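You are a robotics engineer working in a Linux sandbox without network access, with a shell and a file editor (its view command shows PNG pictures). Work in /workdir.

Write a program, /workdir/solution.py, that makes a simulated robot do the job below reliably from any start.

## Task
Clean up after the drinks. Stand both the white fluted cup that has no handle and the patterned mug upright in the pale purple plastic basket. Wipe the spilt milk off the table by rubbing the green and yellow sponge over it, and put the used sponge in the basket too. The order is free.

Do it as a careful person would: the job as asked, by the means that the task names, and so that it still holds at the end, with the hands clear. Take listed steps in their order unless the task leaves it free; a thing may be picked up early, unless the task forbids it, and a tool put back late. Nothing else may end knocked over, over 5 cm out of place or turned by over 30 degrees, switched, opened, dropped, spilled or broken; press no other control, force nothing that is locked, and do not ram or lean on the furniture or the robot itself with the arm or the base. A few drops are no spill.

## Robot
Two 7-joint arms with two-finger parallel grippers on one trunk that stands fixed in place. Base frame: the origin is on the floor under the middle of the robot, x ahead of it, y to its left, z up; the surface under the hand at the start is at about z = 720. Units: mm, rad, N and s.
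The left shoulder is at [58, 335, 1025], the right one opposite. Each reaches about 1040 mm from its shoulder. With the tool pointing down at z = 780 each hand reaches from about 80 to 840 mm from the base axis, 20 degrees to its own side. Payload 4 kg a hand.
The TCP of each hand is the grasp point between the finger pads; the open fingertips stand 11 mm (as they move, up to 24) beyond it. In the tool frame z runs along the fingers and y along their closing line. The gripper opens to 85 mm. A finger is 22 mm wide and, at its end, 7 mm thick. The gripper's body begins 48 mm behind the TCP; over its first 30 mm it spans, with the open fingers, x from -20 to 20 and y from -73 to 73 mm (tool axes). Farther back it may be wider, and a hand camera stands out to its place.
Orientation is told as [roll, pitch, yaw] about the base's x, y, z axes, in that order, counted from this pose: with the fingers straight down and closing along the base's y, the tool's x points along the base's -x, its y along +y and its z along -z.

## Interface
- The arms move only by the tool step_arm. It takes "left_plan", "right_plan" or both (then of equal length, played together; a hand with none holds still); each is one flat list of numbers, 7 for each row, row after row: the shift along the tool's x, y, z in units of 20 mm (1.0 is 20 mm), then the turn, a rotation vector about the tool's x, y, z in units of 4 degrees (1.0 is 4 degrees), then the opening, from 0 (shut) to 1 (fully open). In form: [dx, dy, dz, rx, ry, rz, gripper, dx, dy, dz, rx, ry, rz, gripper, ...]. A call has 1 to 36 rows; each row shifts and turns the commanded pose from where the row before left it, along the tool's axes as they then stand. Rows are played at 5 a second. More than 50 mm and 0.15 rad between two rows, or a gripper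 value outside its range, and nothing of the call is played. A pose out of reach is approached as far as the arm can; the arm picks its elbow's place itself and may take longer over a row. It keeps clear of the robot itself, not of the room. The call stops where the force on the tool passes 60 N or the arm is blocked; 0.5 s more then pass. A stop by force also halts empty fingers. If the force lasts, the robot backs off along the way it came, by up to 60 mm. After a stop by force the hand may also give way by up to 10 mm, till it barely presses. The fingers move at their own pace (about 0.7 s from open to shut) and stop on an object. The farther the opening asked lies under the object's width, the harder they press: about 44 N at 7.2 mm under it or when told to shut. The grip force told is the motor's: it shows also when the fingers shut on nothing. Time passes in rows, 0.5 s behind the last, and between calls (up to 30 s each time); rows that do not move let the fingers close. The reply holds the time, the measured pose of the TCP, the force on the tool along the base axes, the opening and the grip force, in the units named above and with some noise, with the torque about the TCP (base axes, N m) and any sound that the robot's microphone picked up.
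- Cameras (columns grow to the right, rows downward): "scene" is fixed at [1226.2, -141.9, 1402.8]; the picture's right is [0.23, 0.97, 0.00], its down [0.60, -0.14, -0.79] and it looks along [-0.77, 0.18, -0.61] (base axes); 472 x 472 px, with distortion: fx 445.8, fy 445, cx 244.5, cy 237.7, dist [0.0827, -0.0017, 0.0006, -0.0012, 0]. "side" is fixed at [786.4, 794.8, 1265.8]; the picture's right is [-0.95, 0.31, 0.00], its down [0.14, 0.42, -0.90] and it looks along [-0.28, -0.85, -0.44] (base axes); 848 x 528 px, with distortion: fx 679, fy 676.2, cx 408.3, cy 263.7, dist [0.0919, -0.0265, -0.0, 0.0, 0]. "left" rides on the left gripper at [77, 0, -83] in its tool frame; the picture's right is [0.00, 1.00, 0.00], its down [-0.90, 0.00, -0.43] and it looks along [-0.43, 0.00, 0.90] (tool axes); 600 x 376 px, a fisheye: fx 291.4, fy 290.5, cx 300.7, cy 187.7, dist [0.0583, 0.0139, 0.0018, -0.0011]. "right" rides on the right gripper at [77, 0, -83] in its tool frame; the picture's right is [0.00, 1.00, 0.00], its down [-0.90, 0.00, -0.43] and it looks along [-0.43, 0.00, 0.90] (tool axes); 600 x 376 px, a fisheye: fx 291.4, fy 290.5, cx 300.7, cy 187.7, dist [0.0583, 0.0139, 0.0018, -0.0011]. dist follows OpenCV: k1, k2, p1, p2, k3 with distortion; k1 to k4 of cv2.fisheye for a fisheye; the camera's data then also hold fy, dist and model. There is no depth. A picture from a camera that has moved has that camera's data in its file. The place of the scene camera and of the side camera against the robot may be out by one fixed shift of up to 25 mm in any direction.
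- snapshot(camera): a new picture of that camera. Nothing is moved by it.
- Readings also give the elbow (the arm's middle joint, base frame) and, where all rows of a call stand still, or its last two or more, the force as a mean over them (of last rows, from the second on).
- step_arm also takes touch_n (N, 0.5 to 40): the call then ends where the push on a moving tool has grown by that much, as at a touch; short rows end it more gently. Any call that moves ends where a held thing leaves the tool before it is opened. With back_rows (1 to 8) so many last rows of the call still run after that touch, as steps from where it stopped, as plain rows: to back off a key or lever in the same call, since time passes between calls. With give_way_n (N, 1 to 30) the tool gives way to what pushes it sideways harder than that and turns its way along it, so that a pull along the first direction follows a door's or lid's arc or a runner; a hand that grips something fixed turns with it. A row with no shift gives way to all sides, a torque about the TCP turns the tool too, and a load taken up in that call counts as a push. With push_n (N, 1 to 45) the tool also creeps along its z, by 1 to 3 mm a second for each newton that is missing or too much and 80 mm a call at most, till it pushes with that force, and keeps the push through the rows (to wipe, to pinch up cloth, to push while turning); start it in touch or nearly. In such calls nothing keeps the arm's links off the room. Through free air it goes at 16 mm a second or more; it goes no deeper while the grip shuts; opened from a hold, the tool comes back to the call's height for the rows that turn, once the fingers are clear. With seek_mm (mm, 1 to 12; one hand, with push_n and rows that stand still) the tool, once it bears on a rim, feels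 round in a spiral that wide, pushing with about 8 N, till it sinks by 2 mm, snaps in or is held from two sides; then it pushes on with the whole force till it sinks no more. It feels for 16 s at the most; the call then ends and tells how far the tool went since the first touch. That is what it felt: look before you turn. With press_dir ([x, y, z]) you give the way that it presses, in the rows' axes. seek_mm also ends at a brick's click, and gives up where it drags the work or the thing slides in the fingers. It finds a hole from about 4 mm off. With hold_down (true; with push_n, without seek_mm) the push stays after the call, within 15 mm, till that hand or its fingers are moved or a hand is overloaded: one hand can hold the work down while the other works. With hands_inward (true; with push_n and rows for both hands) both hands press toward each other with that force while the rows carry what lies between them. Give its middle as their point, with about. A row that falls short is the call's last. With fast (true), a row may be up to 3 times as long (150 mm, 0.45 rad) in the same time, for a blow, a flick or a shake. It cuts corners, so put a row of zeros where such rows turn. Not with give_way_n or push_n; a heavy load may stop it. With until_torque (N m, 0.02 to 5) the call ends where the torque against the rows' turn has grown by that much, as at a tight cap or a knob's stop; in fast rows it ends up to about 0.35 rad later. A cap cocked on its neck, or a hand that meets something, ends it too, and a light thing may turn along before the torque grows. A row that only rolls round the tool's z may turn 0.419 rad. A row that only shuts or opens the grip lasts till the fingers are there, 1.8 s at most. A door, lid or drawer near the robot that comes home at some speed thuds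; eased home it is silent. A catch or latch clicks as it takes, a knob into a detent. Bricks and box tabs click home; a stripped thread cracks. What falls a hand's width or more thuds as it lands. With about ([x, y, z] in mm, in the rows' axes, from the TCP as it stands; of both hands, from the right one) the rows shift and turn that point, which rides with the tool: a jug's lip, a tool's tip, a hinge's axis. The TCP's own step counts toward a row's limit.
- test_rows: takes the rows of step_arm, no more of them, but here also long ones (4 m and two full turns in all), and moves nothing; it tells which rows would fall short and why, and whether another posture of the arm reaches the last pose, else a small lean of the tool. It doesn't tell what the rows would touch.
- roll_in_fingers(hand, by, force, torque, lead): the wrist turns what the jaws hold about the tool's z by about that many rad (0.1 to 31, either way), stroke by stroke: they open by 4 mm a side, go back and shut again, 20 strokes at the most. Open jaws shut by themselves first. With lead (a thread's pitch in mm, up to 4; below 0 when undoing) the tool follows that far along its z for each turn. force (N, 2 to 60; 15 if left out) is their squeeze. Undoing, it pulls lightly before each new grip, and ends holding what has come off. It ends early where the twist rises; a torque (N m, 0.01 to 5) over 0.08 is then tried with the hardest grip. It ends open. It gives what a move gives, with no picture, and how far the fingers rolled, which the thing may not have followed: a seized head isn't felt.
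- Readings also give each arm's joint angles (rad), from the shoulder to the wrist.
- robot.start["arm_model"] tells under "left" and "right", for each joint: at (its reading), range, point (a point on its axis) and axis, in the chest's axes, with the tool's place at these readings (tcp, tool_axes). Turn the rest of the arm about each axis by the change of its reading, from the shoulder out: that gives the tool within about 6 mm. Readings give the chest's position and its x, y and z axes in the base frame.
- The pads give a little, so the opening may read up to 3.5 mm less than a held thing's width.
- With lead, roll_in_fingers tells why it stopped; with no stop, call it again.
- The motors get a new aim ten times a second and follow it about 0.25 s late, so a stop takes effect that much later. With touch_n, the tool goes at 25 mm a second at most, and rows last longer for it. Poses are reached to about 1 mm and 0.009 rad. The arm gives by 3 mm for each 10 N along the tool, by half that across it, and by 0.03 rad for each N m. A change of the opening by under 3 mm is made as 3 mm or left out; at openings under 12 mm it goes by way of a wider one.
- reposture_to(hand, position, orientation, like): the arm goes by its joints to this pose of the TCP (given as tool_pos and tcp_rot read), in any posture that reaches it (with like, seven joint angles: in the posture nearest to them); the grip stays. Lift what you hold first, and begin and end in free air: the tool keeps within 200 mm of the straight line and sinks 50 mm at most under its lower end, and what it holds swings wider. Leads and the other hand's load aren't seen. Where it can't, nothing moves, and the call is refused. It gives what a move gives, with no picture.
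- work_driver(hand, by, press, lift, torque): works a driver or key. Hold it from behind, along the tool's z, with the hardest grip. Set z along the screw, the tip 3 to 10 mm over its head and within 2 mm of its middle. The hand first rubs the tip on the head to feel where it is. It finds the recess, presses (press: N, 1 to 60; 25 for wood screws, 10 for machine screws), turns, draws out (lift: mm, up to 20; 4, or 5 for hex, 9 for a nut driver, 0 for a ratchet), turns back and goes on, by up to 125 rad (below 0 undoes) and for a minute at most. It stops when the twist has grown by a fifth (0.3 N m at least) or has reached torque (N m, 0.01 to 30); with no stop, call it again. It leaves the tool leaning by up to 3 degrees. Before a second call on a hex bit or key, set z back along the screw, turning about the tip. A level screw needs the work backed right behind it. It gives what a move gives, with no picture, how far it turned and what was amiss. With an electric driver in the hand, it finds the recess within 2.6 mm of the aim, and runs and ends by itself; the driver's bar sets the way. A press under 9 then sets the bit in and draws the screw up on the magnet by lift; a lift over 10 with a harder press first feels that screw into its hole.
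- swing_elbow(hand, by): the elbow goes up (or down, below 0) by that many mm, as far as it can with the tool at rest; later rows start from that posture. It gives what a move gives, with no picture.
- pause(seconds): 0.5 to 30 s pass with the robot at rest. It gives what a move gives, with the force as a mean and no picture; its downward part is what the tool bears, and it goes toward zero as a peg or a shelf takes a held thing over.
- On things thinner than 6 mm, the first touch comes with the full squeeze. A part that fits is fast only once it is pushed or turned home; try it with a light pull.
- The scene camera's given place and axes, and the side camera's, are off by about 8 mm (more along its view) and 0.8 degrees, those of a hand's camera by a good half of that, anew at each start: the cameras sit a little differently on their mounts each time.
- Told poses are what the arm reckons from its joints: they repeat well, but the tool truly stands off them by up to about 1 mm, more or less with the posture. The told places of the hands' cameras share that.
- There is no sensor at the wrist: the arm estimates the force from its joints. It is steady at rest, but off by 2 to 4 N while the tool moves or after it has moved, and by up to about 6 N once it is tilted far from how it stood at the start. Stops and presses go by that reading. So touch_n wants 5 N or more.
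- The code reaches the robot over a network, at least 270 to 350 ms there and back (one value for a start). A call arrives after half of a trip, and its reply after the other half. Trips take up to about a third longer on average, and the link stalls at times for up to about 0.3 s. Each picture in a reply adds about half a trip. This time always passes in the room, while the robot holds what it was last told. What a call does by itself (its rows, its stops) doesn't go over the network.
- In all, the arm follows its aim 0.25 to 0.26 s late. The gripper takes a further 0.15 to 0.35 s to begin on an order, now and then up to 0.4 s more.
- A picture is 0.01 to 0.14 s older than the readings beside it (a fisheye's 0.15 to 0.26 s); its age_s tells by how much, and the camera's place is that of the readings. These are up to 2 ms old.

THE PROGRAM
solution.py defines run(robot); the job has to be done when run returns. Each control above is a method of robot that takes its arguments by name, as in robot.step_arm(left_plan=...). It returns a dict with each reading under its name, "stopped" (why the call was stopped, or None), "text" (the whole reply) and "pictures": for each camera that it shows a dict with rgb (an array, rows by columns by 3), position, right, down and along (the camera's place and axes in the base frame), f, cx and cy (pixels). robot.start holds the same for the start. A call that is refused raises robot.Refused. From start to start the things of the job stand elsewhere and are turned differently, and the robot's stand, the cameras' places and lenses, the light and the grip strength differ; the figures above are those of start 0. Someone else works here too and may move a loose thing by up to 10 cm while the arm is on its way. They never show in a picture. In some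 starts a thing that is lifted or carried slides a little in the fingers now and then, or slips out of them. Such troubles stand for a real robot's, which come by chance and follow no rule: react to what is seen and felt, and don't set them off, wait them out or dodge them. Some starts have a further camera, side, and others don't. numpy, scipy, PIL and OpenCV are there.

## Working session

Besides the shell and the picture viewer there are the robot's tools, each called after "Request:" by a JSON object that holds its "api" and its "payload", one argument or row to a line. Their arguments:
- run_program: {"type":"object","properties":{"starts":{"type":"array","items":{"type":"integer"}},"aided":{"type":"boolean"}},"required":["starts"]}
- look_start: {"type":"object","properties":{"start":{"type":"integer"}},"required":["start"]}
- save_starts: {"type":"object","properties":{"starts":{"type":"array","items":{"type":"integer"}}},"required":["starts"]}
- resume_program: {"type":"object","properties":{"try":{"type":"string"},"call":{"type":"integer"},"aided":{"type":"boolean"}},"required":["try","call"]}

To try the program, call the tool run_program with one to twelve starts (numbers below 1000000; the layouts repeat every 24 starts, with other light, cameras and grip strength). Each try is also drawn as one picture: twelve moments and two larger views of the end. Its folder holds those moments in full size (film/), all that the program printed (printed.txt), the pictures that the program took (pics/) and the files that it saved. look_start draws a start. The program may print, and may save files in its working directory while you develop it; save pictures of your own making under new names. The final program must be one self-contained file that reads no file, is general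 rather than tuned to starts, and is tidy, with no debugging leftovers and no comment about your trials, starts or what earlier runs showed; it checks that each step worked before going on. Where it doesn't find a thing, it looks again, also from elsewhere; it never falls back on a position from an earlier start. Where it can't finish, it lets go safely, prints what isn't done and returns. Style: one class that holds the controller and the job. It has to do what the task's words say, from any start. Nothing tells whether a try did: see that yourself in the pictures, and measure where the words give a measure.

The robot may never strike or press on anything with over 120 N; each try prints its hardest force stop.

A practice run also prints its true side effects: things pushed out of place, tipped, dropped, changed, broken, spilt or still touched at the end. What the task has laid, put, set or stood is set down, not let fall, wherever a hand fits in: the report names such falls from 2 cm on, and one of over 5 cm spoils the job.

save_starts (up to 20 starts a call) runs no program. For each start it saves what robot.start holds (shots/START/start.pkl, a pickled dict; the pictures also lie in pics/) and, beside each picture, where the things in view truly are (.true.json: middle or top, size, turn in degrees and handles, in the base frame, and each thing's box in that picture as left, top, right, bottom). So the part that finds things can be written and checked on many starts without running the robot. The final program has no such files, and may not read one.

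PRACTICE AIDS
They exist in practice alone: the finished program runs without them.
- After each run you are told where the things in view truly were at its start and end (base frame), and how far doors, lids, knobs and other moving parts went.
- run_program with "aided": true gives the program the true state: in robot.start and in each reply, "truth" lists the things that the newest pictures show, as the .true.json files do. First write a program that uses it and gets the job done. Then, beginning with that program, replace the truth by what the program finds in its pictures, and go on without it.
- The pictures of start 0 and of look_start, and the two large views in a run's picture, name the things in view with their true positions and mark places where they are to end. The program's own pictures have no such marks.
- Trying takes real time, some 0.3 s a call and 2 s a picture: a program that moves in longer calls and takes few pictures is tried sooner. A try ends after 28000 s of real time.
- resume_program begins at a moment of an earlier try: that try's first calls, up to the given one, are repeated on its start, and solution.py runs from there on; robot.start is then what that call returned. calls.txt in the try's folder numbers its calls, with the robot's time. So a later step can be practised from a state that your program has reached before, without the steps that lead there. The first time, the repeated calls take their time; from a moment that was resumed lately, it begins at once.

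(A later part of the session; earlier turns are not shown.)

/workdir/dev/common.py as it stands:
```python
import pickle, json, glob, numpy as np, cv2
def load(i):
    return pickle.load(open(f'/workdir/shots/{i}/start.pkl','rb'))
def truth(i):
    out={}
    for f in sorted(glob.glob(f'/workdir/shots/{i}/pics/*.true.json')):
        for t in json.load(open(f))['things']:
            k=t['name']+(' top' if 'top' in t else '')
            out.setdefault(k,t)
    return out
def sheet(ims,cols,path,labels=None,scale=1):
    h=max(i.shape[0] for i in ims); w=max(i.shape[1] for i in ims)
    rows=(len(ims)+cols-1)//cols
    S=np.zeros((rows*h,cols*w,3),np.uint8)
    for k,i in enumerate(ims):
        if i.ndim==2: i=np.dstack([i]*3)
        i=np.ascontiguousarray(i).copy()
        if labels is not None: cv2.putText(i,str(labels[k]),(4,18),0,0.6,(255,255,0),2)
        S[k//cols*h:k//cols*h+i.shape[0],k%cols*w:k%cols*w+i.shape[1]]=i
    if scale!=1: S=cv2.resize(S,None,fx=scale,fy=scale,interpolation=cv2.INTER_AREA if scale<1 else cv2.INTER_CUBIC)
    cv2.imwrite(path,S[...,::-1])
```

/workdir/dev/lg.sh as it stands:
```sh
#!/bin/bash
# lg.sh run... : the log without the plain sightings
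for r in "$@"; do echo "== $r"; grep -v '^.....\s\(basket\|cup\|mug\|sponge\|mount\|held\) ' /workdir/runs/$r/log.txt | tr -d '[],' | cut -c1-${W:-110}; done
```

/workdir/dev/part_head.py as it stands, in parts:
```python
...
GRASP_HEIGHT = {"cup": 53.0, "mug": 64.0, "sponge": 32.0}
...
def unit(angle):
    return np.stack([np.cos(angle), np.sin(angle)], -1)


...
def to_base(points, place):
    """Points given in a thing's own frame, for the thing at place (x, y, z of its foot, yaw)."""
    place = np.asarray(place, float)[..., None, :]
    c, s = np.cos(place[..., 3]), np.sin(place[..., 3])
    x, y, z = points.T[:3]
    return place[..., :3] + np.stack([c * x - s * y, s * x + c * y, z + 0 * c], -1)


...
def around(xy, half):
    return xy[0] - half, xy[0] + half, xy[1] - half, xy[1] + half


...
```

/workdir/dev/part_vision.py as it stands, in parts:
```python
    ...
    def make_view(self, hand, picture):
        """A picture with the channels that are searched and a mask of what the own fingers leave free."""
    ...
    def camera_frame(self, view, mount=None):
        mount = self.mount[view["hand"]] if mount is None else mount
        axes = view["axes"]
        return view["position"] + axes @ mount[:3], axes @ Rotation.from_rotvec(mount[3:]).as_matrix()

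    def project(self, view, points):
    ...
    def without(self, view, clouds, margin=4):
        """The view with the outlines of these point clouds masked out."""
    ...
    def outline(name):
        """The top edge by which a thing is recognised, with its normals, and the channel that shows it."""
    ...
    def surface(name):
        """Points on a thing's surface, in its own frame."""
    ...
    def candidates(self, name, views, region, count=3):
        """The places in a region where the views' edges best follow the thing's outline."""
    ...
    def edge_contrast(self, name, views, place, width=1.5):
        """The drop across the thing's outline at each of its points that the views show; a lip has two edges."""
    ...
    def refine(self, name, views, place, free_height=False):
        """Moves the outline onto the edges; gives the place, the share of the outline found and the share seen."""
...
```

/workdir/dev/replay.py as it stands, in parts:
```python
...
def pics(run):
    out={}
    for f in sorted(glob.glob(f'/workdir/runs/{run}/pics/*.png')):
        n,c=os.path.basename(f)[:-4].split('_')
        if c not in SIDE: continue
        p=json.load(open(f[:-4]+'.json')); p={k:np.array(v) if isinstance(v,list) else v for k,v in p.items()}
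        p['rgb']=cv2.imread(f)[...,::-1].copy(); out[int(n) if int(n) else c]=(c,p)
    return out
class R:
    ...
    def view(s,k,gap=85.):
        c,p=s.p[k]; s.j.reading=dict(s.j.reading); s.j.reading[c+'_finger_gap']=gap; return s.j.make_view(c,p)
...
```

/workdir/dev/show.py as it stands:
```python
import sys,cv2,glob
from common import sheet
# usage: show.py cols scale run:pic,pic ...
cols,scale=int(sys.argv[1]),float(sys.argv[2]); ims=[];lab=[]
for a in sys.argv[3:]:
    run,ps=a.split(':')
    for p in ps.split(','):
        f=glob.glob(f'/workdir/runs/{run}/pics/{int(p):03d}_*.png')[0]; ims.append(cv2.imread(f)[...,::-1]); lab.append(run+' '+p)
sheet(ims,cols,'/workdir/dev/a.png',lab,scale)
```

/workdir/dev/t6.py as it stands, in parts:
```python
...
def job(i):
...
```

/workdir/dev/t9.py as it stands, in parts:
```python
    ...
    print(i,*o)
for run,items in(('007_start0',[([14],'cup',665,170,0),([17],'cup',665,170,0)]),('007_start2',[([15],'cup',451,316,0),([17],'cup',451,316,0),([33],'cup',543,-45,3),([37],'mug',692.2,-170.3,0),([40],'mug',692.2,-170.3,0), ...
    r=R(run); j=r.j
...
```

Request:
{"api": "run_program", "payload": {
  "starts": [0,1,4,7,12,17,18,19,21,23]
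}}

```text
start 0: the program ran to its end; ended at 292 s after 123 calls; force stops 0; side effects: none; picture: runs/008_start0/film.png
truly, at the start (base frame, mm): white fluted cup middle [665.0, 170.0, 757.0], turned 175.0 degrees; plastic basket top [328.0, -89.0, 723.0], turned 4.0 degrees; patterned mug middle [812.0, -173.0, 763.0], turned 169.0 degrees; sponge middle [595.0, 269.0, 736.0]; plastic basket middle [328.0, -89.0, 771.0], turned 4.0 degrees; tiny off-white bottle cap middle [565.0, 400.0, 764.0], turned 90.0 degrees; tiny off-white bottle middle [565.0, 400.0, 744.0], turned 90.0 degrees; zip bag middle [347.0, -40.0, 726.0], its own corners [[254.0, 29.0, 727.0], [264.0, -122.0, 726.0], [435.0, -110.0, 724.0], [423.0, 42.0, 725.0]], 100% lying open; large paper tissue middle [323.0, -65.0, 725.0], its own corners [[260.0, -27.0, 727.0], [269.0, -114.0, 726.0], [386.0, -102.0, 725.0], [377.0, -15.0, 724.0]], 100% lying open; drinking glass middle [330.0, 450.0, 772.0], turned 90.0 degrees; small paper tissue middle [312.0, -22.0, 724.0], its own corners [[265.0, 5.0, 725.0], [274.0, -59.0, 724.0], [359.0, -49.0, 724.0], [351.0, 16.0, 724.0]], 100% lying open; steel stapler middle [664.0, 426.0, 729.0], turned 65.0 degrees; steel stapler arm middle [678.0, 419.0, 728.0], turned to -0.0 degrees (shut 0.0, open 13.0)
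truly, at the end (base frame, mm): white fluted cup middle [382.0, -154.0, 760.0], turned 175.0 degrees; plastic basket top [328.0, -89.0, 723.0], turned 4.0 degrees; patterned mug middle [288.0, -146.0, 766.0], turned 65.0 degrees; sponge middle [344.0, -34.0, 742.0]; plastic basket middle [328.0, -89.0, 771.0], turned 4.0 degrees; drinking glass middle [330.0, 450.0, 772.0], turned 90.0 degrees; small pink-lidded box lid middle [390.0, 620.0, 761.0], turned 62.0 degrees; small pink-lidded box middle [390.0, 620.0, 741.0], turned 62.0 degrees; black mesh pen cup middle [285.0, 760.0, 769.0], turned 90.0 degrees; small blue stapler arm middle [395.0, 760.0, 741.0], turned to -0.0 degrees (shut 0.0, open 13.0); tiny off-white bottle cap middle [565.0, 400.0, 764.0], turned 90.0 degrees; small blue stapler middle [395.0, 760.0, 730.0], turned 125.0 degrees; tiny off-white bottle middle [565.0, 400.0, 744.0], turned 90.0 degrees
truly, parts that move: steel stapler arm turns from 0 (shut) to 13 (open) degrees: -0 at the start, -0 to -0 on the way, -0 at the end; table cutlery drawer slides from 0 (shut) to 280 (open) mm: 0 at the start, 0 to 0 on the way, 0 at the end; small blue stapler arm turns from 0 (shut) to 13 (open) degrees: -0 at the start, -0 to -0 on the way, -0 at the end
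Trouble: the basket is not where it was
Done.

start 1: the program ran to its end; ended at 298 s after 126 calls; force stops 0; side effects: none; picture: runs/008_start1/film.png
truly, at the start (base frame, mm): white fluted cup middle [623.0, 251.0, 757.0], turned -127.0 degrees; plastic basket top [436.0, -138.0, 723.0], turned 0.0 degrees; patterned mug middle [873.0, -20.0, 763.0], turned 150.0 degrees; sponge middle [888.0, 197.0, 736.0]; plastic basket middle [436.0, -138.0, 771.0], turned 0.0 degrees; large paper tissue middle [433.0, -114.0, 725.0], its own corners [[373.0, -72.0, 727.0], [375.0, -159.0, 726.0], [493.0, -155.0, 725.0], [490.0, -68.0, 724.0]], 100% lying open; zip bag middle [458.0, -91.0, 726.0], its own corners [[370.0, -15.0, 727.0], [371.0, -167.0, 726.0], [542.0, -166.0, 724.0], [540.0, -14.0, 725.0]], 100% lying open; small paper tissue middle [424.0, -70.0, 724.0], its own corners [[379.0, -40.0, 725.0], [384.0, -105.0, 724.0], [469.0, -100.0, 724.0], [465.0, -35.0, 724.0]], 100% lying open; drinking glass middle [380.0, 400.0, 772.0], turned 90.0 degrees; tiny off-white bottle cap middle [615.0, 350.0, 764.0], turned 90.0 degrees; tiny off-white bottle middle [615.0, 350.0, 744.0], turned 90.0 degrees
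truly, at the end (base frame, mm): white fluted cup middle [486.0, -207.0, 760.0], turned -127.0 degrees; plastic basket top [436.0, -138.0, 723.0], turned 0.0 degrees; patterned mug middle [380.0, -191.0, 766.0], turned 110.0 degrees; sponge middle [433.0, -59.0, 742.0]; plastic basket middle [436.0, -138.0, 771.0], turned 0.0 degrees; small pink-lidded box lid middle [440.0, 570.0, 761.0], turned 62.0 degrees; drinking glass middle [380.0, 400.0, 772.0], turned 90.0 degrees; small pink-lidded box middle [440.0, 570.0, 741.0], turned 62.0 degrees; black mesh pen cup middle [335.0, 710.0, 769.0], turned 90.0 degrees; small blue stapler arm middle [445.0, 710.0, 741.0], turned to -0.0 degrees (shut 0.0, open 13.0); small blue stapler middle [445.0, 710.0, 730.0], turned 125.0 degrees; kettle lid middle [629.0, 802.0, 923.0], turned to -0.0 degrees (shut 0.0, open 85.0); sugar box lid middle [335.0, 870.0, 786.0], turned 98.0 degrees
truly, parts that move: steel stapler arm turns from 0 (shut) to 13 (open) degrees: -0 at the start, -0 to -0 on the way, -0 at the end; small blue stapler arm turns from 0 (shut) to 13 (open) degrees: -0 at the start, -0 to -0 on the way, -0 at the end; kettle lid turns from 0 (shut) to 85 (open) degrees: -0 at the start, -0 to -0 on the way, -0 at the end
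Trouble: the mug meets something on its way down
Trouble: the sponge is not where it was
Done.

start 4: the program ran to its end; ended at 230 s after 92 calls; force stops 0; side effects: none; picture: runs/008_start4/film.png
truly, at the start (base frame, mm): white fluted cup middle [495.0, 195.0, 757.0], turned -118.0 degrees; plastic basket top [403.0, -202.0, 723.0], turned 110.0 degrees; patterned mug middle [853.0, -41.0, 763.0], turned 60.0 degrees; sponge middle [778.0, 212.0, 736.0]; plastic basket middle [403.0, -202.0, 771.0], turned 110.0 degrees; tiny off-white bottle cap middle [565.0, 300.0, 764.0], turned 90.0 degrees; drinking glass middle [330.0, 350.0, 772.0], turned 90.0 degrees; tiny off-white bottle middle [565.0, 300.0, 744.0], turned 90.0 degrees; large paper tissue middle [382.0, -213.0, 725.0], its own corners [[365.0, -284.0, 727.0], [445.0, -251.0, 726.0], [400.0, -142.0, 725.0], [319.0, -175.0, 724.0]], 100% lying open; zip bag middle [352.0, -198.0, 726.0], its own corners [[312.0, -307.0, 727.0], [454.0, -253.0, 726.0], [393.0, -93.0, 724.0], [252.0, -147.0, 725.0]], 100% lying open; small paper tissue middle [344.0, -236.0, 724.0], its own corners [[332.0, -288.0, 725.0], [391.0, -262.0, 724.0], [357.0, -183.0, 724.0], [297.0, -210.0, 724.0]], 100% lying open; steel stapler middle [664.0, 326.0, 729.0], turned 65.0 degrees; steel stapler arm middle [678.0, 320.0, 728.0], turned to -0.0 degrees (shut 0.0, open 13.0)
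truly, at the end (base frame, mm): white fluted cup middle [450.0, -131.0, 760.0], turned -119.0 degrees; plastic basket top [403.0, -202.0, 723.0], turned 110.0 degrees; patterned mug middle [503.0, -227.0, 766.0], turned -10.0 degrees; sponge middle [354.0, -223.0, 743.0]; plastic basket middle [403.0, -202.0, 771.0], turned 110.0 degrees; small pink-lidded box lid middle [390.0, 520.0, 761.0], turned 62.0 degrees; black mesh pen cup middle [285.0, 660.0, 769.0], turned 90.0 degrees; small pink-lidded box middle [390.0, 520.0, 741.0], turned 62.0 degrees; kettle lid middle [579.0, 752.0, 923.0], turned to -0.0 degrees (shut 0.0, open 85.0); small blue stapler arm middle [395.0, 660.0, 741.0], turned to -0.0 degrees (shut 0.0, open 13.0); drinking glass middle [330.0, 350.0, 772.0], turned 90.0 degrees; small blue stapler middle [395.0, 660.0, 730.0], turned 125.0 degrees; sugar box lid middle [285.0, 820.0, 786.0], turned 98.0 degrees; kettle switch middle [580.0, 848.0, 922.0], turned to -0.0 degrees (shut 0.0, open 12.0); sugar box middle [285.0, 820.0, 754.0], turned 98.0 degrees; steel kettle middle [580.0, 772.0, 831.0], turned 90.0 degrees
truly, parts that move: steel stapler arm turns from 0 (shut) to 13 (open) degrees: -0 at the start, -0 to -0 on the way, -0 at the end; kettle lid turns from 0 (shut) to 85 (open) degrees: -0 at the start, -0 to -0 on the way, -0 at the end; small blue stapler arm turns from 0 (shut) to 13 (open) degrees: -0 at the start, -0 to -0 on the way, -0 at the end; kettle switch turns from 0 (shut) to 12 (open) degrees: -0 at the start, -0 to -0 on the way, -0 at the end
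Done.

start 7: the program ran to its end; ended at 730 s after 273 calls; force stops 0; side effects: steel stapler was pushed out of place; picture: runs/008_start7/film.png
truly, at the start (base frame, mm): white fluted cup middle [478.0, 359.0, 757.0], turned 81.0 degrees; plastic basket top [404.0, -98.0, 723.0], turned 105.0 degrees; patterned mug middle [813.0, 68.0, 763.0], turned -31.0 degrees; sponge middle [902.0, 247.0, 736.0]; plastic basket middle [404.0, -98.0, 771.0], turned 105.0 degrees; tiny off-white bottle cap middle [565.0, 400.0, 764.0], turned 90.0 degrees; tiny off-white bottle middle [565.0, 400.0, 744.0], turned 90.0 degrees; steel stapler middle [664.0, 426.0, 729.0], turned 65.0 degrees; drinking glass middle [330.0, 450.0, 772.0], turned 90.0 degrees; steel stapler arm middle [678.0, 420.0, 728.0], turned to -0.0 degrees (shut 0.0, open 13.0); large paper tissue middle [382.0, -107.0, 725.0], its own corners [[358.0, -176.0, 727.0], [441.0, -151.0, 726.0], [406.0, -38.0, 725.0], [323.0, -64.0, 724.0]], 100% lying open; small paper tissue middle [342.0, -127.0, 724.0], its own corners [[325.0, -178.0, 725.0], [387.0, -157.0, 724.0], [359.0, -75.0, 724.0], [297.0, -97.0, 724.0]], 100% lying open; zip bag middle [353.0, -89.0, 726.0], its own corners [[304.0, -194.0, 727.0], [450.0, -153.0, 726.0], [404.0, 12.0, 724.0], [258.0, -30.0, 725.0]], 100% lying open
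truly, at the end (base frame, mm): white fluted cup middle [458.0, -30.0, 760.0], turned 71.0 degrees; plastic basket top [404.0, -98.0, 723.0], turned 105.0 degrees; patterned mug middle [475.0, -141.0, 766.0], turned -132.0 degrees; sponge middle [529.0, 355.0, 736.0]; plastic basket middle [404.0, -98.0, 771.0], turned 105.0 degrees; drinking glass middle [330.0, 450.0, 772.0], turned 90.0 degrees; small pink-lidded box lid middle [390.0, 620.0, 761.0], turned 62.0 degrees; small pink-lidded box middle [390.0, 620.0, 741.0], turned 62.0 degrees; black mesh pen cup middle [285.0, 760.0, 769.0], turned 90.0 degrees; small blue stapler arm middle [395.0, 760.0, 741.0], turned to -0.0 degrees (shut 0.0, open 13.0); tiny off-white bottle cap middle [565.0, 400.0, 764.0], turned 90.0 degrees; small blue stapler middle [395.0, 760.0, 730.0], turned 125.0 degrees; tiny off-white bottle middle [565.0, 400.0, 744.0], turned 90.0 degrees
truly, parts that move: steel stapler arm turns from 0 (shut) to 13 (open) degrees: -0 at the start, -0 to -0 on the way, -0 at the end; table cutlery drawer slides from 0 (shut) to 280 (open) mm: 0 at the start, 0 to 0 on the way, 0 at the end; small blue stapler arm turns from 0 (shut) to 13 (open) degrees: -0 at the start, -0 to -0 on the way, -0 at the end
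Trouble: some milk stays on the table
Trouble: some milk stays on the table
Trouble: some milk stays on the table
Not done: milk, sponge

start 12: the program ran to its end; ended at 257 s after 103 calls; force stops 0; side effects: none; picture: runs/008_start12/film.png
truly, at the start (base frame, mm): white fluted cup middle [483.0, 365.0, 757.0], turned 85.0 degrees; plastic basket top [427.0, -160.0, 723.0], turned 170.0 degrees; patterned mug middle [657.0, -108.0, 763.0], turned 6.0 degrees; sponge middle [906.0, -14.0, 736.0]; plastic basket middle [427.0, -160.0, 771.0], turned 170.0 degrees; zip bag middle [397.0, -202.0, 726.0], its own corners [[471.0, -291.0, 727.0], [497.0, -142.0, 726.0], [328.0, -112.0, 724.0], [303.0, -262.0, 725.0]], 100% lying open; small paper tissue middle [426.0, -228.0, 724.0], its own corners [[465.0, -265.0, 725.0], [473.0, -201.0, 724.0], [387.0, -190.0, 724.0], [380.0, -255.0, 724.0]], 100% lying open; large paper tissue middle [426.0, -183.0, 725.0], its own corners [[478.0, -235.0, 727.0], [491.0, -149.0, 726.0], [374.0, -132.0, 725.0], [362.0, -218.0, 724.0]], 100% lying open
truly, at the end (base frame, mm): white fluted cup middle [492.0, -101.0, 760.0], turned 85.0 degrees; plastic basket top [427.0, -160.0, 723.0], turned 170.0 degrees; patterned mug middle [404.0, -76.0, 766.0], turned 25.0 degrees; sponge middle [420.0, -215.0, 743.0]; plastic basket middle [427.0, -160.0, 771.0], turned 170.0 degrees; small pink-lidded box lid middle [390.0, 570.0, 761.0], turned 62.0 degrees; small pink-lidded box middle [390.0, 570.0, 741.0], turned 62.0 degrees; drinking glass middle [330.0, 400.0, 772.0], turned 90.0 degrees; tiny off-white bottle cap middle [565.0, 350.0, 764.0], turned 90.0 degrees
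truly, parts that move: steel stapler arm turns from 0 (shut) to 13 (open) degrees: -0 at the start, -0 to -0 on the way, -0 at the end; small blue stapler arm turns from 0 (shut) to 13 (open) degrees: -0 at the start, -0 to -0 on the way, -0 at the end; table cutlery drawer slides from 0 (shut) to 280 (open) mm: 0 at the start, 0 to 0 on the way, 0 at the end
Trouble: it found no way there; nothing moved
Trouble: it found no way there; nothing moved
Trouble: it found no way there; nothing moved
Done.

start 17: the program ran to its end; ended at 272 s after 109 calls; force stops 0; side effects: none; picture: runs/008_start17/film.png
truly, at the start (base frame, mm): white fluted cup middle [643.0, -232.0, 757.0], turned -51.0 degrees; plastic basket top [696.0, 150.0, 723.0], turned 170.0 degrees; patterned mug middle [369.0, 218.0, 763.0], turned -26.0 degrees; sponge middle [378.0, -168.0, 736.0]; plastic basket middle [696.0, 150.0, 771.0], turned 170.0 degrees; tiny off-white bottle cap middle [635.0, -350.0, 764.0], turned -90.0 degrees; steel stapler arm middle [522.0, -369.0, 728.0], turned to -0.0 degrees (shut 0.0, open 13.0); steel stapler middle [535.0, -376.0, 729.0], turned -115.0 degrees; tiny off-white bottle middle [635.0, -350.0, 744.0], turned -90.0 degrees; zip bag middle [666.0, 109.0, 726.0], its own corners [[739.0, 19.0, 727.0], [766.0, 168.0, 726.0], [598.0, 198.0, 724.0], [572.0, 48.0, 725.0]], 100% lying open
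truly, at the end (base frame, mm): white fluted cup middle [759.0, 208.0, 760.0], turned 9.0 degrees; plastic basket top [696.0, 150.0, 723.0], turned 170.0 degrees; patterned mug middle [672.0, 235.0, 766.0], turned 34.0 degrees; sponge middle [684.0, 96.0, 743.0]; plastic basket middle [696.0, 150.0, 771.0], turned 170.0 degrees; small purple bottle cap middle [545.0, -640.0, 786.0], turned -90.0 degrees; small purple bottle middle [545.0, -640.0, 755.0], turned -90.0 degrees; kettle lid middle [621.0, -802.0, 923.0], turned to -0.0 degrees (shut 0.0, open 85.0); steel stapler arm middle [522.0, -369.0, 728.0], turned to -0.0 degrees (shut 0.0, open 13.0); steel stapler middle [535.0, -376.0, 729.0], turned -115.0 degrees
truly, parts that move: steel stapler arm turns from 0 (shut) to 13 (open) degrees: -0 at the start, -0 to -0 on the way, -0 at the end; kettle lid turns from 0 (shut) to 85 (open) degrees: -0 at the start, -0 to -0 on the way, -0 at the end
Done.

start 18: the program ran to its end; ended at 172 s after 88 calls; force stops 0; side effects: mug tipped; sponge was laid on the spill, not wiped over it; picture: runs/008_start18/film.png
truly, at the start (base frame, mm): white fluted cup middle [580.0, 234.0, 757.0], turned 39.0 degrees; plastic basket top [378.0, -50.0, 723.0], turned 4.0 degrees; patterned mug middle [940.0, -112.0, 763.0], turned 135.0 degrees; sponge middle [836.0, 339.0, 736.0]; plastic basket middle [378.0, -50.0, 771.0], turned 4.0 degrees; drinking glass middle [380.0, 400.0, 772.0], turned 90.0 degrees; tiny off-white bottle cap middle [615.0, 350.0, 764.0], turned 90.0 degrees; tiny off-white bottle middle [615.0, 350.0, 744.0], turned 90.0 degrees; large paper tissue middle [373.0, -26.0, 725.0], its own corners [[310.0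, 11.0, 727.0], [319.0, -76.0, 726.0], [436.0, -63.0, 725.0], [427.0, 23.0, 724.0]], 100% lying open; zip bag middle [397.0, -2.0, 726.0], its own corners [[303.0, 67.0, 727.0], [315.0, -84.0, 726.0], [485.0, -71.0, 724.0], [473.0, 80.0, 725.0]], 100% lying open; small paper tissue middle [362.0, 17.0, 724.0], its own corners [[315.0, 43.0, 725.0], [323.0, -21.0, 724.0], [409.0, -10.0, 724.0], [400.0, 55.0, 724.0]], 100% lying open; small pink-lidded box lid middle [440.0, 570.0, 761.0], turned 62.0 degrees; steel stapler middle [714.0, 376.0, 729.0], turned 65.0 degrees; steel stapler arm middle [728.0, 370.0, 728.0], turned to -0.0 degrees (shut 0.0, open 13.0); small pink-lidded box middle [440.0, 570.0, 741.0], turned 62.0 degrees
truly, at the end (base frame, mm): white fluted cup middle [433.0, -118.0, 760.0], turned 35.0 degrees; plastic basket top [378.0, -50.0, 723.0], turned 4.0 degrees; patterned mug middle [715.0, 295.0, 750.0], turned 66.0 degrees; sponge middle [836.0, 339.0, 736.0]; plastic basket middle [378.0, -50.0, 771.0], turned 4.0 degrees; small pink-lidded box lid middle [440.0, 570.0, 761.0], turned 62.0 degrees; drinking glass middle [380.0, 400.0, 772.0], turned 90.0 degrees; small pink-lidded box middle [440.0, 570.0, 741.0], turned 62.0 degrees; black mesh pen cup middle [335.0, 710.0, 769.0], turned 90.0 degrees; small blue stapler arm middle [445.0, 710.0, 741.0], turned to -0.0 degrees (shut 0.0, open 13.0); small blue stapler middle [445.0, 710.0, 730.0], turned 125.0 degrees; kettle lid middle [629.0, 802.0, 923.0], turned to -0.0 degrees (shut 0.0, open 85.0); sugar box lid middle [335.0, 870.0, 786.0], turned 98.0 degrees
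truly, parts that move: steel stapler arm turns from 0 (shut) to 13 (open) degrees: -0 at the start, -0 to -0 on the way, -0 at the end; table cutlery drawer slides from 0 (shut) to 280 (open) mm: 0 at the start, 0 to 0 on the way, 0 at the end; small blue stapler arm turns from 0 (shut) to 13 (open) degrees: -0 at the start, -0 to -0 on the way, -0 at the end; kettle lid turns from 0 (shut) to 85 (open) degrees: -0 at the start, -0 to -0 on the way, -0 at the end
Trouble: stopped in row 6 (left hand): the held thing left the tool; the commanded pose is now the measured one
Trouble: can't see the mug
Trouble: can't see the mug
Trouble: can't see the mug
Not done: mug, milk, sponge

start 19: the program ran to its end; ended at 364 s after 143 calls; force stops 0; side effects: none; picture: runs/008_start19/film.png
truly, at the start (base frame, mm): white fluted cup middle [586.0, 266.0, 757.0], turned 14.0 degrees; plastic basket top [434.0, -155.0, 723.0], turned 82.0 degrees; patterned mug middle [948.0, -117.0, 763.0], turned -119.0 degrees; sponge middle [933.0, 39.0, 736.0]; plastic basket middle [434.0, -155.0, 771.0], turned 82.0 degrees; large paper tissue middle [410.0, -155.0, 725.0], its own corners [[360.0, -208.0, 727.0], [446.0, -218.0, 726.0], [460.0, -101.0, 725.0], [374.0, -91.0, 724.0]], 100% lying open; small paper tissue middle [366.0, -156.0, 724.0], its own corners [[329.0, -196.0, 725.0], [394.0, -202.0, 724.0], [402.0, -116.0, 724.0], [337.0, -110.0, 724.0]], 100% lying open; zip bag middle [391.0, -126.0, 726.0], its own corners [[304.0, -202.0, 727.0], [454.0, -224.0, 726.0], [478.0, -55.0, 724.0], [328.0, -34.0, 725.0]], 100% lying open
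truly, at the end (base frame, mm): white fluted cup middle [512.0, -114.0, 760.0], turned 14.0 degrees; plastic basket top [434.0, -155.0, 723.0], turned 82.0 degrees; patterned mug middle [480.0, -205.0, 766.0], turned 148.0 degrees; sponge middle [384.0, -122.0, 742.0]; plastic basket middle [434.0, -155.0, 771.0], turned 82.0 degrees; small pink-lidded box lid middle [440.0, 570.0, 761.0], turned 62.0 degrees; drinking glass middle [380.0, 400.0, 772.0], turned 90.0 degrees; small pink-lidded box middle [440.0, 570.0, 741.0], turned 62.0 degrees; black mesh pen cup middle [335.0, 710.0, 769.0], turned 90.0 degrees; small blue stapler arm middle [445.0, 710.0, 741.0], turned to -0.0 degrees (shut 0.0, open 13.0); small blue stapler middle [445.0, 710.0, 730.0], turned 125.0 degrees; sugar box lid middle [335.0, 870.0, 786.0], turned 98.0 degrees
truly, parts that move: steel stapler arm turns from 0 (shut) to 13 (open) degrees: -0 at the start, -0 to -0 on the way, -0 at the end; small blue stapler arm turns from 0 (shut) to 13 (open) degrees: -0 at the start, -0 to -0 on the way, -0 at the end
Trouble: the right arm fell short
Done.

start 21: the program ran to its end; ended at 221 s after 109 calls; force stops 0; side effects: sponge was laid on the spill, not wiped over it; picture: runs/008_start21/film.png
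truly, at the start (base frame, mm): white fluted cup middle [576.0, -50.0, 757.0], turned 17.0 degrees; plastic basket top [800.0, 202.0, 723.0], turned 77.0 degrees; patterned mug middle [369.0, 50.0, 763.0], turned -179.0 degrees; sponge middle [497.0, -207.0, 736.0]; plastic basket middle [800.0, 202.0, 771.0], turned 77.0 degrees; steel stapler arm middle [572.0, -319.0, 728.0], turned to -0.0 degrees (shut 0.0, open 13.0); steel stapler middle [586.0, -326.0, 729.0], turned -115.0 degrees; tiny off-white bottle cap middle [685.0, -300.0, 764.0], turned -90.0 degrees; tiny off-white bottle middle [685.0, -300.0, 744.0], turned -90.0 degrees
truly, at the end (base frame, mm): white fluted cup middle [591.0, 30.0, 757.0], turned 16.0 degrees; plastic basket top [800.0, 202.0, 723.0], turned 77.0 degrees; patterned mug middle [369.0, 50.0, 763.0], turned -179.0 degrees; sponge middle [497.0, -207.0, 736.0]; plastic basket middle [800.0, 202.0, 771.0], turned 77.0 degrees; small purple bottle cap middle [595.0, -590.0, 786.0], turned -90.0 degrees; small purple bottle middle [595.0, -590.0, 755.0], turned -90.0 degrees; kettle lid middle [671.0, -752.0, 923.0], turned to -0.0 degrees (shut 0.0, open 85.0)
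truly, parts that move: steel stapler arm turns from 0 (shut) to 13 (open) degrees: -0 at the start, -0 to -0 on the way, -0 at the end; kettle lid turns from 0 (shut) to 85 (open) degrees: -0 at the start, -0 to -0 on the way, -0 at the end
Trouble: the basket is not where it was
Trouble: the basket is not where it was
Trouble: the basket is not where it was
Trouble: the basket is not where it was
Not done: cup, mug, milk, sponge

start 23: the program ran to its end; ended at 234 s after 94 calls; force stops 0; side effects: none; picture: runs/008_start23/film.png
truly, at the start (base frame, mm): white fluted cup middle [666.0, -288.0, 757.0], turned 141.0 degrees; plastic basket top [779.0, 224.0, 723.0], turned -90.0 degrees; patterned mug middle [435.0, 306.0, 763.0], turned 172.0 degrees; sponge middle [311.0, -8.0, 736.0]; plastic basket middle [779.0, 224.0, 771.0], turned -90.0 degrees
truly, at the end (base frame, mm): white fluted cup middle [708.0, 169.0, 760.0], turned 80.0 degrees; plastic basket top [779.0, 224.0, 723.0], turned -90.0 degrees; patterned mug middle [697.0, 269.0, 766.0], turned -138.0 degrees; sponge middle [839.0, 241.0, 743.0]; plastic basket middle [779.0, 224.0, 771.0], turned -90.0 degrees; small purple bottle cap middle [495.0, -590.0, 786.0], turned -90.0 degrees; kettle lid middle [571.0, -752.0, 923.0], turned to -0.0 degrees (shut 0.0, open 85.0); small purple bottle middle [495.0, -590.0, 755.0], turned -90.0 degrees; kettle switch middle [570.0, -848.0, 922.0], turned to -0.0 degrees (shut 0.0, open 12.0); steel kettle middle [570.0, -772.0, 831.0], turned -90.0 degrees; steel stapler arm middle [472.0, -319.0, 728.0], turned to -0.0 degrees (shut 0.0, open 13.0); steel stapler middle [485.0, -326.0, 729.0], turned -115.0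 degrees
truly, parts that move: steel stapler arm turns from 0 (shut) to 13 (open) degrees: -0 at the start, -0 to -0 on the way, -0 at the end; small blue stapler arm turns from 0 (shut) to 13 (open) degrees: -0 at the start, -0 to -0 on the way, -0 at the end; kettle lid turns from 0 (shut) to 85 (open) degrees: -0 at the start, -0 to -0 on the way, -0 at the end; kettle switch turns from 0 (shut) to 12 (open) degrees: -0 at the start, -0 to -0 on the way, -0 at the end
Done.
```

```bash
cd /workdir/dev && ./lg.sh 008_start18 | head -14; ./lg.sh 008_start1 | grep -v stroke; ./lg.sh 008_start7 | sed -n 8,34p; cat > film.py <<'E'
import sys,glob,cv2
from common import sheet
# film.py cols scale run:last|all ...
ims=[];lab=[]
for a in sys.argv[3:]:
    run,ks=a.split(':'); fs=sorted(glob.glob(f'/workdir/runs/{run}/film/*.png'))
    for k in (range(len(fs)) if ks=='all' else map(int,ks.split(','))): ims.append(cv2.imread(fs[k])[...,::-1]); lab.append(run[4:]+' '+fs[k].split('/')[-1][:-4])
sheet(ims,int(sys.argv[1]),'/workdir/dev/a.png',lab,float(sys.argv[2]))
E
ls ../runs/008_start18/film; ls ../runs/008_start18/pics | grep png | sed -n 11,24p | tr '\n' ' '; grep -n "" ../runs/008_start18/calls.txt | sed -n 28,48p | cut -d: -f2 | tr '\n' ';'
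```

```text
== 008_start18
 12.0 survey 600.9 101.5 720.5 820
 12.0 pick cup left 579.7 233.2 773.0 -30.0 8.0
 26.2 pick cup left 619.6 160.8 773.0 -30.0 8.0
 39.6 gripped 72.5 38.9
 42.3 drop cup left 433.5 -117.1 776.0 -30.0 8.0
 52.2 touch 0.4 72.5 -0.6 0.0 0.3
 55.5 pick mug right 951.9 -125.3 784.0 -10.0 48.0
 76.4 gripped 74.4 38.6
 79.7 drop mug right 590.0 240.0 784.0 -10.0 48.0
 90.6 touch 7.4 71.5 -0.8 1.2 1.0
 94.1 pick mug left 592.2 239.3 784.0 -10.0 0.0
113.2 gripped 73.2 38.7
115.8 TROUBLE stopped in row 6 (left hand): the held thing left the tool; the commanded pose is now the measur
== 008_start1
 11.7 survey 601.9 101.8 720.5 575
 11.7 pick cup left 623.3 249.8 773.0 -30.0 8.0
 33.5 gripped 71.6 42.7
 36.0 drop cup left 487.1 -207.6 776.0 -30.0 8.0
 46.9 touch -0.58 71.6 2.1 2.6 2.3
 50.2 pick mug left 886.7 -29.6 784.0 -40.0 42.0
 63.7 gripped 74.9 42.8
 67.0 drop mug left 384.2 -217.6 787.0 -150.0 42.0
 71.9 drop mug left 317.9 -127.2 787.0 -140.0 42.0
 75.3 drop mug left 384.8 -217.3 787.0 -150.0 42.0
 78.7 drop mug left 317.9 -127.8 787.0 -140.0 42.0
 82.2 TROUBLE the mug meets something on its way down
 82.2 drop mug left 650.0 210.0 784.0 -110.0 42.0
 93.3 touch 0.22 74.9 -0.2 -0.2 2.3
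112.3 survey 601.9 102.3 720.5 834
112.3 pick mug left 650.4 208.4 784.0 -60.0 0.0
128.9 gripped 73.9 42.9
131.4 drop mug left 385.2 -207.3 787.0 -30.0 0.0
143.2 touch -0.26 73.9 0.6 0.9 -0.7
147.4 pick sponge left 870.6 191.5 750.4 11.7 24.0
161.9 gripped 30.0 11.9
164.4 wipe 577.3 166.7 752.0 637.3 69.2 752.0 -110.0 24.0 4 1.13
197.3 change False None
229.3 change False 7660.0
261.3 change False 0.0
261.3 drop sponge left 420.1 -71.8 758.4 30.0 24.0
274.0 touch 2.92 29.7 -1.1 0.6 4.1
277.2 TROUBLE the sponge is not where it was
292.4 survey 601.9 102.3 720.5 1604
 67.6 gripped 74.1 28.9
 70.2 drop mug left 485.4 -128.3 787.0 -120.0 24.0
 81.5 touch 1.05 74.1 -2.5 -0.8 -0.2
 84.7 hook left 956.0 242.5 752.0 -5.0 42.0 746.8 260.8 752.0 -5.0 16.0
103.1 pick sponge left 703.4 264.6 752.0 -94.7 0.0
118.0 gripped 30.0 12.9
120.6 wipe 556.0 101.5 752.0 549.3 211.6 752.0 30.0 0.0 3 0.45
137.5 stroke 555.0 104.8 752.0 30.4 13.9 -5.1 4.3 8.2
142.8 stroke 577.6 113.8 752.7 30.0 13.7 -5.0 3.7 6.9
148.1 stroke 598.9 125.8 752.6 30.0 13.7 -3.5 3.9 8.2
153.1 change False None
168.5 stroke 598.0 128.5 752.7 30.0 13.5 -3.6 4.7 7.6
173.8 stroke 577.8 113.7 752.6 30.0 13.2 -3.6 3.2 6.8
179.2 stroke 555.3 101.3 752.7 30.0 13.9 -5.5 3.2 6.1
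184.5 change False 7696.0
199.3 stroke 555.7 104.0 753.1 30.0 13.4 -3.5 3.9 6.2
204.6 stroke 576.9 115.0 752.5 30.0 13.0 -3.7 6.4 8.0
209.9 stroke 599.2 125.3 752.6 30.0 14.2 -4.3 5.3 8.6
215.0 change False 0.0
215.0 drop sponge left 351.6 -111.7 760.0 30.0 0.1
227.0 touch 6.5 29.6 -1.3 -0.2 1.2
246.9 survey 669.6 424.6 720.5 0
246.9 pick sponge left 356.4 -109.5 760.0 29.3 0.0
267.1 gripped 30.0 12.6
269.7 wipe 664.8 393.0 752.0 685.4 462.6 752.0 30.0 0.0 3 0.0
283.4 stroke 662.5 393.8 761.9 29.6 11.5 -1.4 1.6 3.6
287.1 stroke 687.7 407.6 756.7 30.0 12.3 -2.5 2.7 6.5
00_0s.png
01_21s.png
02_33s.png
03_45s.png
04_61s.png
05_74s.png
06_91s.png
07_106s.png
08_123s.png
09_138s.png
10_157s.png
11_172s.png
014_left.png 016_left.png 020_left.png 023_left.png 028_left.png 032_left.png 037_left.png 042_right.png 044_right.png 049_right.png 057_right.png 061_left.png 064_left.png 069_left.png 28 53.7 s step_arm;29 55.5 s step_arm;30 55.9 s snapshot;31 60.9 s step_arm;32 66.4 s step_arm;33 66.7 s snapshot;34 69.3 s step_arm;35 69.7 s snapshot;36 70.9 s step_arm;37 74.5 s step_arm;38 76.4 s step_arm;39 76.7 s snapshot;40 79.7 s step_arm;41 84.1 s step_arm;42 90.6 s step_arm;43 92.4 s step_arm;44 94.1 s step_arm;45 94.4 s snapshot;46 100.4 s step_arm;47 103.7 s step_arm;48 104.1 s snapshot;
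```

```bash
cd /workdir/dev && ls ../runs/008_start18/pics | grep png | sed -n 25,32p | tr '\n' ' '; grep "basket" ../runs/008_start1/log.txt | sed -n 2,7p; ./lg.sh 008_start21 | head -6;  ./lg.sh 008_start12 | grep -v stroke | tail -12; ./lg.sh 008_start19 | grep -v stroke| sed -n 6,20p; for r in 1 21 0; do ls ../runs/008_start$r/pics | grep png | sed -n 11,26p | tr '\n' ' '; echo; done; python show.py 3 0.8 008_start18:49,57,69,72,73,75
```

```text
075_left.png 076_right.png 079_left.png 080_right.png 082_left.png 083_right.png 087_left.png 088_right.png  39.3 basket [435.2, -137.6, 720.0, -1.6] [-0.94, 0.03, 0.0, -0.0]
 71.9 basket [369.4, -47.5, 720.0, -1.6] [-65.8, 90.1, 0.0, -0.0]
 75.3 basket [435.8, -137.3, 720.0, -1.6] [66.4, -89.8, 0.0, 0.0]
 78.7 basket [369.1, -47.9, 720.0, -1.6] [-66.7, 89.3, 0.0, -0.0]
 82.2 basket [435.9, -137.4, 720.0, -1.6] [66.8, -89.4, 0.0, 0.0]
112.3 basket [436.0, -137.2, 720.0, -1.6] [0.18, 0.13, 0.0, 0.0]
== 008_start21
 12.0 survey 699.2 -52.1 720.5 1274
 12.0 pick cup left 576.1 -50.4 773.0 30.0 36.0
 34.0 gripped 71.1 29.9
 36.7 drop cup left 879.6 235.4 776.0 30.0 36.0
 39.6 TROUBLE the basket is not where it was
120.4 touch 10.4 28.8 -0.5 1.9 -0.7
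125.1 pick sponge left 469.9 296.7 752.0 20.2 0.0
144.9 gripped 29.9 13.4
147.5 wipe 558.3 54.2 752.0 538.5 154.8 752.0 40.0 0.0 3 0.07
174.6 change False None
201.7 change False 8584.0
228.7 change False 0.0
228.7 drop sponge left 417.6 -215.5 760.0 40.0 0.0
240.2 touch 6.71 29.7 -1.1 0.6 2.7
246.4 TROUBLE it found no way there; nothing moved
248.3 TROUBLE it found no way there; nothing moved
250.3 TROUBLE it found no way there; nothing moved
 42.2 drop cup left 512.1 -112.9 776.0 50.0 8.0
 52.7 touch -0.13 71.8 0.3 -0.7 1.2
 56.0 pick mug right 955.7 -102.5 784.0 30.0 48.0
 76.8 gripped 72.6 41.5
 79.4 drop mug right 590.0 240.0 784.0 10.0 48.5
 89.8 touch 1.61 72.6 3.1 3.7 0.3
 93.6 pick mug left 593.1 239.7 784.0 10.0 8.0
114.7 gripped 73.0 42.2
117.5 drop mug left 496.7 -215.6 787.0 -60.0 8.0
128.8 touch 0.73 73.0 -1.0 0.2 -1.6
132.0 pick sponge right 918.6 27.3 749.0 39.0 48.0
146.9 TROUBLE the right arm fell short
170.6 survey 602.5 103.9 720.5 519
170.6 pick sponge right 918.1 28.2 749.0 38.5 48.0
191.1 gripped 28.9 9.8
014_left.png 017_left.png 022_left.png 026_left.png 031_left.png 034_left.png 036_left.png 041_left.png 045_left.png 048_left.png 051_left.png 053_left.png 060_left.png 064_left.png 065_right.png 068_left.png 
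014_left.png 017_left.png 022_left.png 026_left.png 032_left.png 036_left.png 037_right.png 040_left.png 041_right.png 044_left.png 045_right.png 049_left.png 052_left.png 057_left.png 061_left.png 067_left.png 
015_left.png 018_left.png 023_left.png 027_left.png 032_left.png 035_left.png 037_left.png 042_left.png 046_left.png 052_left.png 056_left.png 057_right.png 060_left.png 061_right.png 064_left.png 065_right.png Traceback (most recent call last):
  File "/workdir/dev/show.py", line 8, in <module>
    f=glob.glob(f'/workdir/runs/{run}/pics/{int(p):03d}_*.png')[0]; ims.append(cv2.imread(f)[...,::-1]); lab.append(run+' '+p)
      ~~~~~~~~~~~~~~~~~~~~~~~~~~~~~~~~~~~~~~~~~~~~~~~~~~~~~~~~~^^^
IndexError: list index out of range
```

```bash
cd /workdir/dev && python show.py 3 0.8 008_start18:49,57,69,79,75,82 008_start1:45,48 008_start21:26 008_start0:46 008_start1:41; grep "^..... sponge" ../runs/008_start1/log.txt | tail -2; sed -n 56,62p ../runs/008_start19/calls.txt | head -0; awk '$2>130 && $2<150' ../runs/008_start19/calls.txt | tr '\n' ';'; ls ../runs/008_start1/pics | grep png | tail -9 | tr '\n' ' '
```

```text
154.7 sponge [887.7, 195.7, 720.0, 0.2] [0.04, 0.31, 0.0, 0.0]
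292.4 sponge [433.4, -58.4, 728.0, 0.5] [0.98, 4.46, 0.0, -0.0]
59 130.2 s step_arm;60 132.0 s step_arm;61 132.3 s snapshot;62 138.4 s step_arm;63 144.0 s step_arm;64 144.3 s snapshot;65 146.9 s step_arm;66 148.4 s step_arm;137_left.png 140_left.png 144_left.png 148_left.png 149_right.png 151_left.png 152_right.png 154_left.png 155_right.png 
```

View /workdir/dev/a.png

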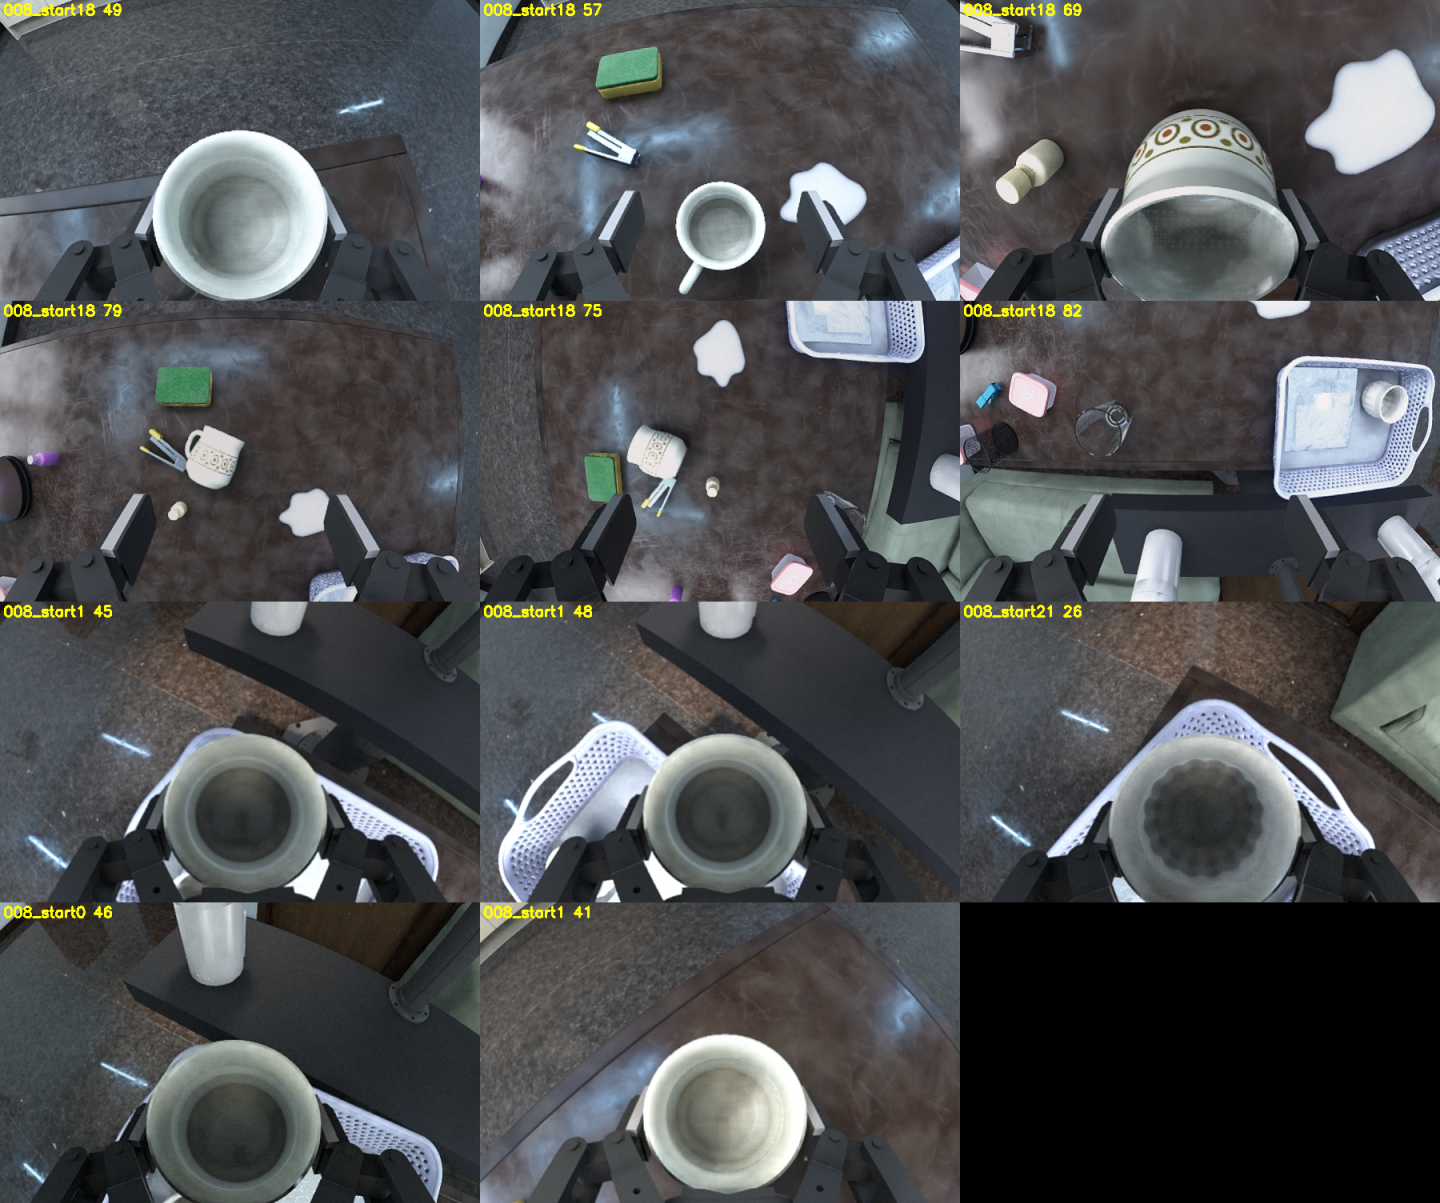

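```bash
cd /workdir/dev && cat > t10.py <<'E'
from replay import *
from t6 import job
rng=np.random.default_rng(0)
def tcp(v):
    ax=v['axes']; y=ax[:,0]; x=-0.9*ax[:,1]-0.43*ax[:,2]; x/=np.linalg.norm(x); z=np.cross(x,y); p=v['position']-77*x+83*z
    h=np.arctan2(y[0],-y[1]); return np.r_[p,h,np.arctan2(z[:2]@unit(h),-z[2])]
for run,k,n in(('008_start1',26,'cup'),('008_start1',45,'mug'),('008_start1',48,'mug'),('008_start21',26,'cup'),('008_start0',46,'mug'),('008_start0',27,'cup'),('007_start3',105,'sponge'),('007_start2',28,'cup'),('008_start1',140,'sponge')):
    r=R(run); j=r.j; b=job(int(run.split('start')[1]))[0].places['basket']; v=r.view(k,30 if n=='sponge' else 72); p=tcp(v)
    v=j.without(v,[to_base(j.surface(n),np.r_[p[:2],p[2]-GRASP_HEIGHT[n],p[3]])],8)
    def f(b):
        d=j.edge_contrast('basket',[v],b,2.5); return np.clip(d/.15,-1,1).sum()/max(len(d),1),len(d)/len(j.outline('basket')[0])
    o=[f(b+np.r_[rng.uniform(15,100)*unit(rng.uniform(0,7)),0,0]) for _ in range(100)]
    print(run,k,np.round(f(b),2),'moved: pass share',np.mean([a>.75 or s<.1 for a,s in o]))
r=R('008_start1'); j=r.j; j.places['basket']=job(1)[0].places['basket']; v=r.view(144)
for p in j.candidates('sponge',[v],around([433,-60],130)): print(j.refine('sponge',[v],p,True))
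E
python t10.py; python show.py 2 0.8 008_start1:144 008_start19:77
```

```text
008_start1 26 [0.9 0.5] moved: pass share 0.04
008_start1 45 [1.  0.1] moved: pass share 0.4
008_start1 48 [1.  0.2] moved: pass share 0.17
008_start21 26 [1.  0.2] moved: pass share 0.27
008_start0 46 [1.  0.1] moved: pass share 0.41
008_start0 27 [1.  0.5] moved: pass share 0.06
007_start3 105 [1.  0.5] moved: pass share 0.02
007_start2 28 [0.9 0.5] moved: pass share 0.0
008_start1 140 [1.  0.6] moved: pass share 0.0
(array([432.5, -60.1, 715.4,   0.5]), np.float32(1.0), 1.0)
(array([432.5, -60.1, 715.3,   0.5]), np.float32(1.0), 1.0)
(array([432.5, -60.1, 715.5,   0.5]), np.float32(1.0), 1.0)Traceback (most recent call last):
  File "/workdir/dev/show.py", line 8, in <module>
    f=glob.glob(f'/workdir/runs/{run}/pics/{int(p):03d}_*.png')[0]; ims.append(cv2.imread(f)[...,::-1]); lab.append(run+' '+p)
      ~~~~~~~~~~~~~~~~~~~~~~~~~~~~~~~~~~~~~~~~~~~~~~~~~~~~~~~~~^^^
IndexError: list index out of range
```

```bash
cd /workdir/dev && cat > t11.py <<'E'
from replay import *
ims=[]
def side(j,v,c,axis,up):
    # rectify on the plane through the axis that faces the camera
    s=c-v['position']; w=np.cross(axis,s); w/=np.linalg.norm(w)
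    h,r=np.meshgrid(np.arange(100,-15,-.25),np.arange(-50,50,.25),indexing='ij')
    im=cv2.remap(v['rgb'],j.project(v,c+h[...,None]*axis+r[...,None]*w).astype(np.float32),None,cv2.INTER_CUBIC)
    for k in range(0,100,10): cv2.line(im,(0,(100-k)*4),(12,(100-k)*4),(255,255,0))
    for k in(-40,-30,-20,20,30,40): im[::6,(50+k)*4]=(255,0,0)
    return im
r=R('006_start0'); j=r.j; p=pics('003_start0')
for k in(27,31):
    j.reading=load(0); v=j.make_view(*p[k]); ims.append(side(j,v,np.array([665,170,720.]),np.array([0,0,1.]),0))
v=j.make_view(*p[27]); ims.append(side(j,v,np.array([829.2,-176.3,720.]),np.array([0,0,1.]),0))
r=R('008_start18'); j=r.j
a=np.radians(-20); ax=np.r_[unit(a),0]
for k in(79,): ims.append(side(j,r.view(k),np.array([713,280,757.])-43*ax,ax,0))
sheet(ims,4,'a.png')
E
python t11.py
```

```text
(no output)
```

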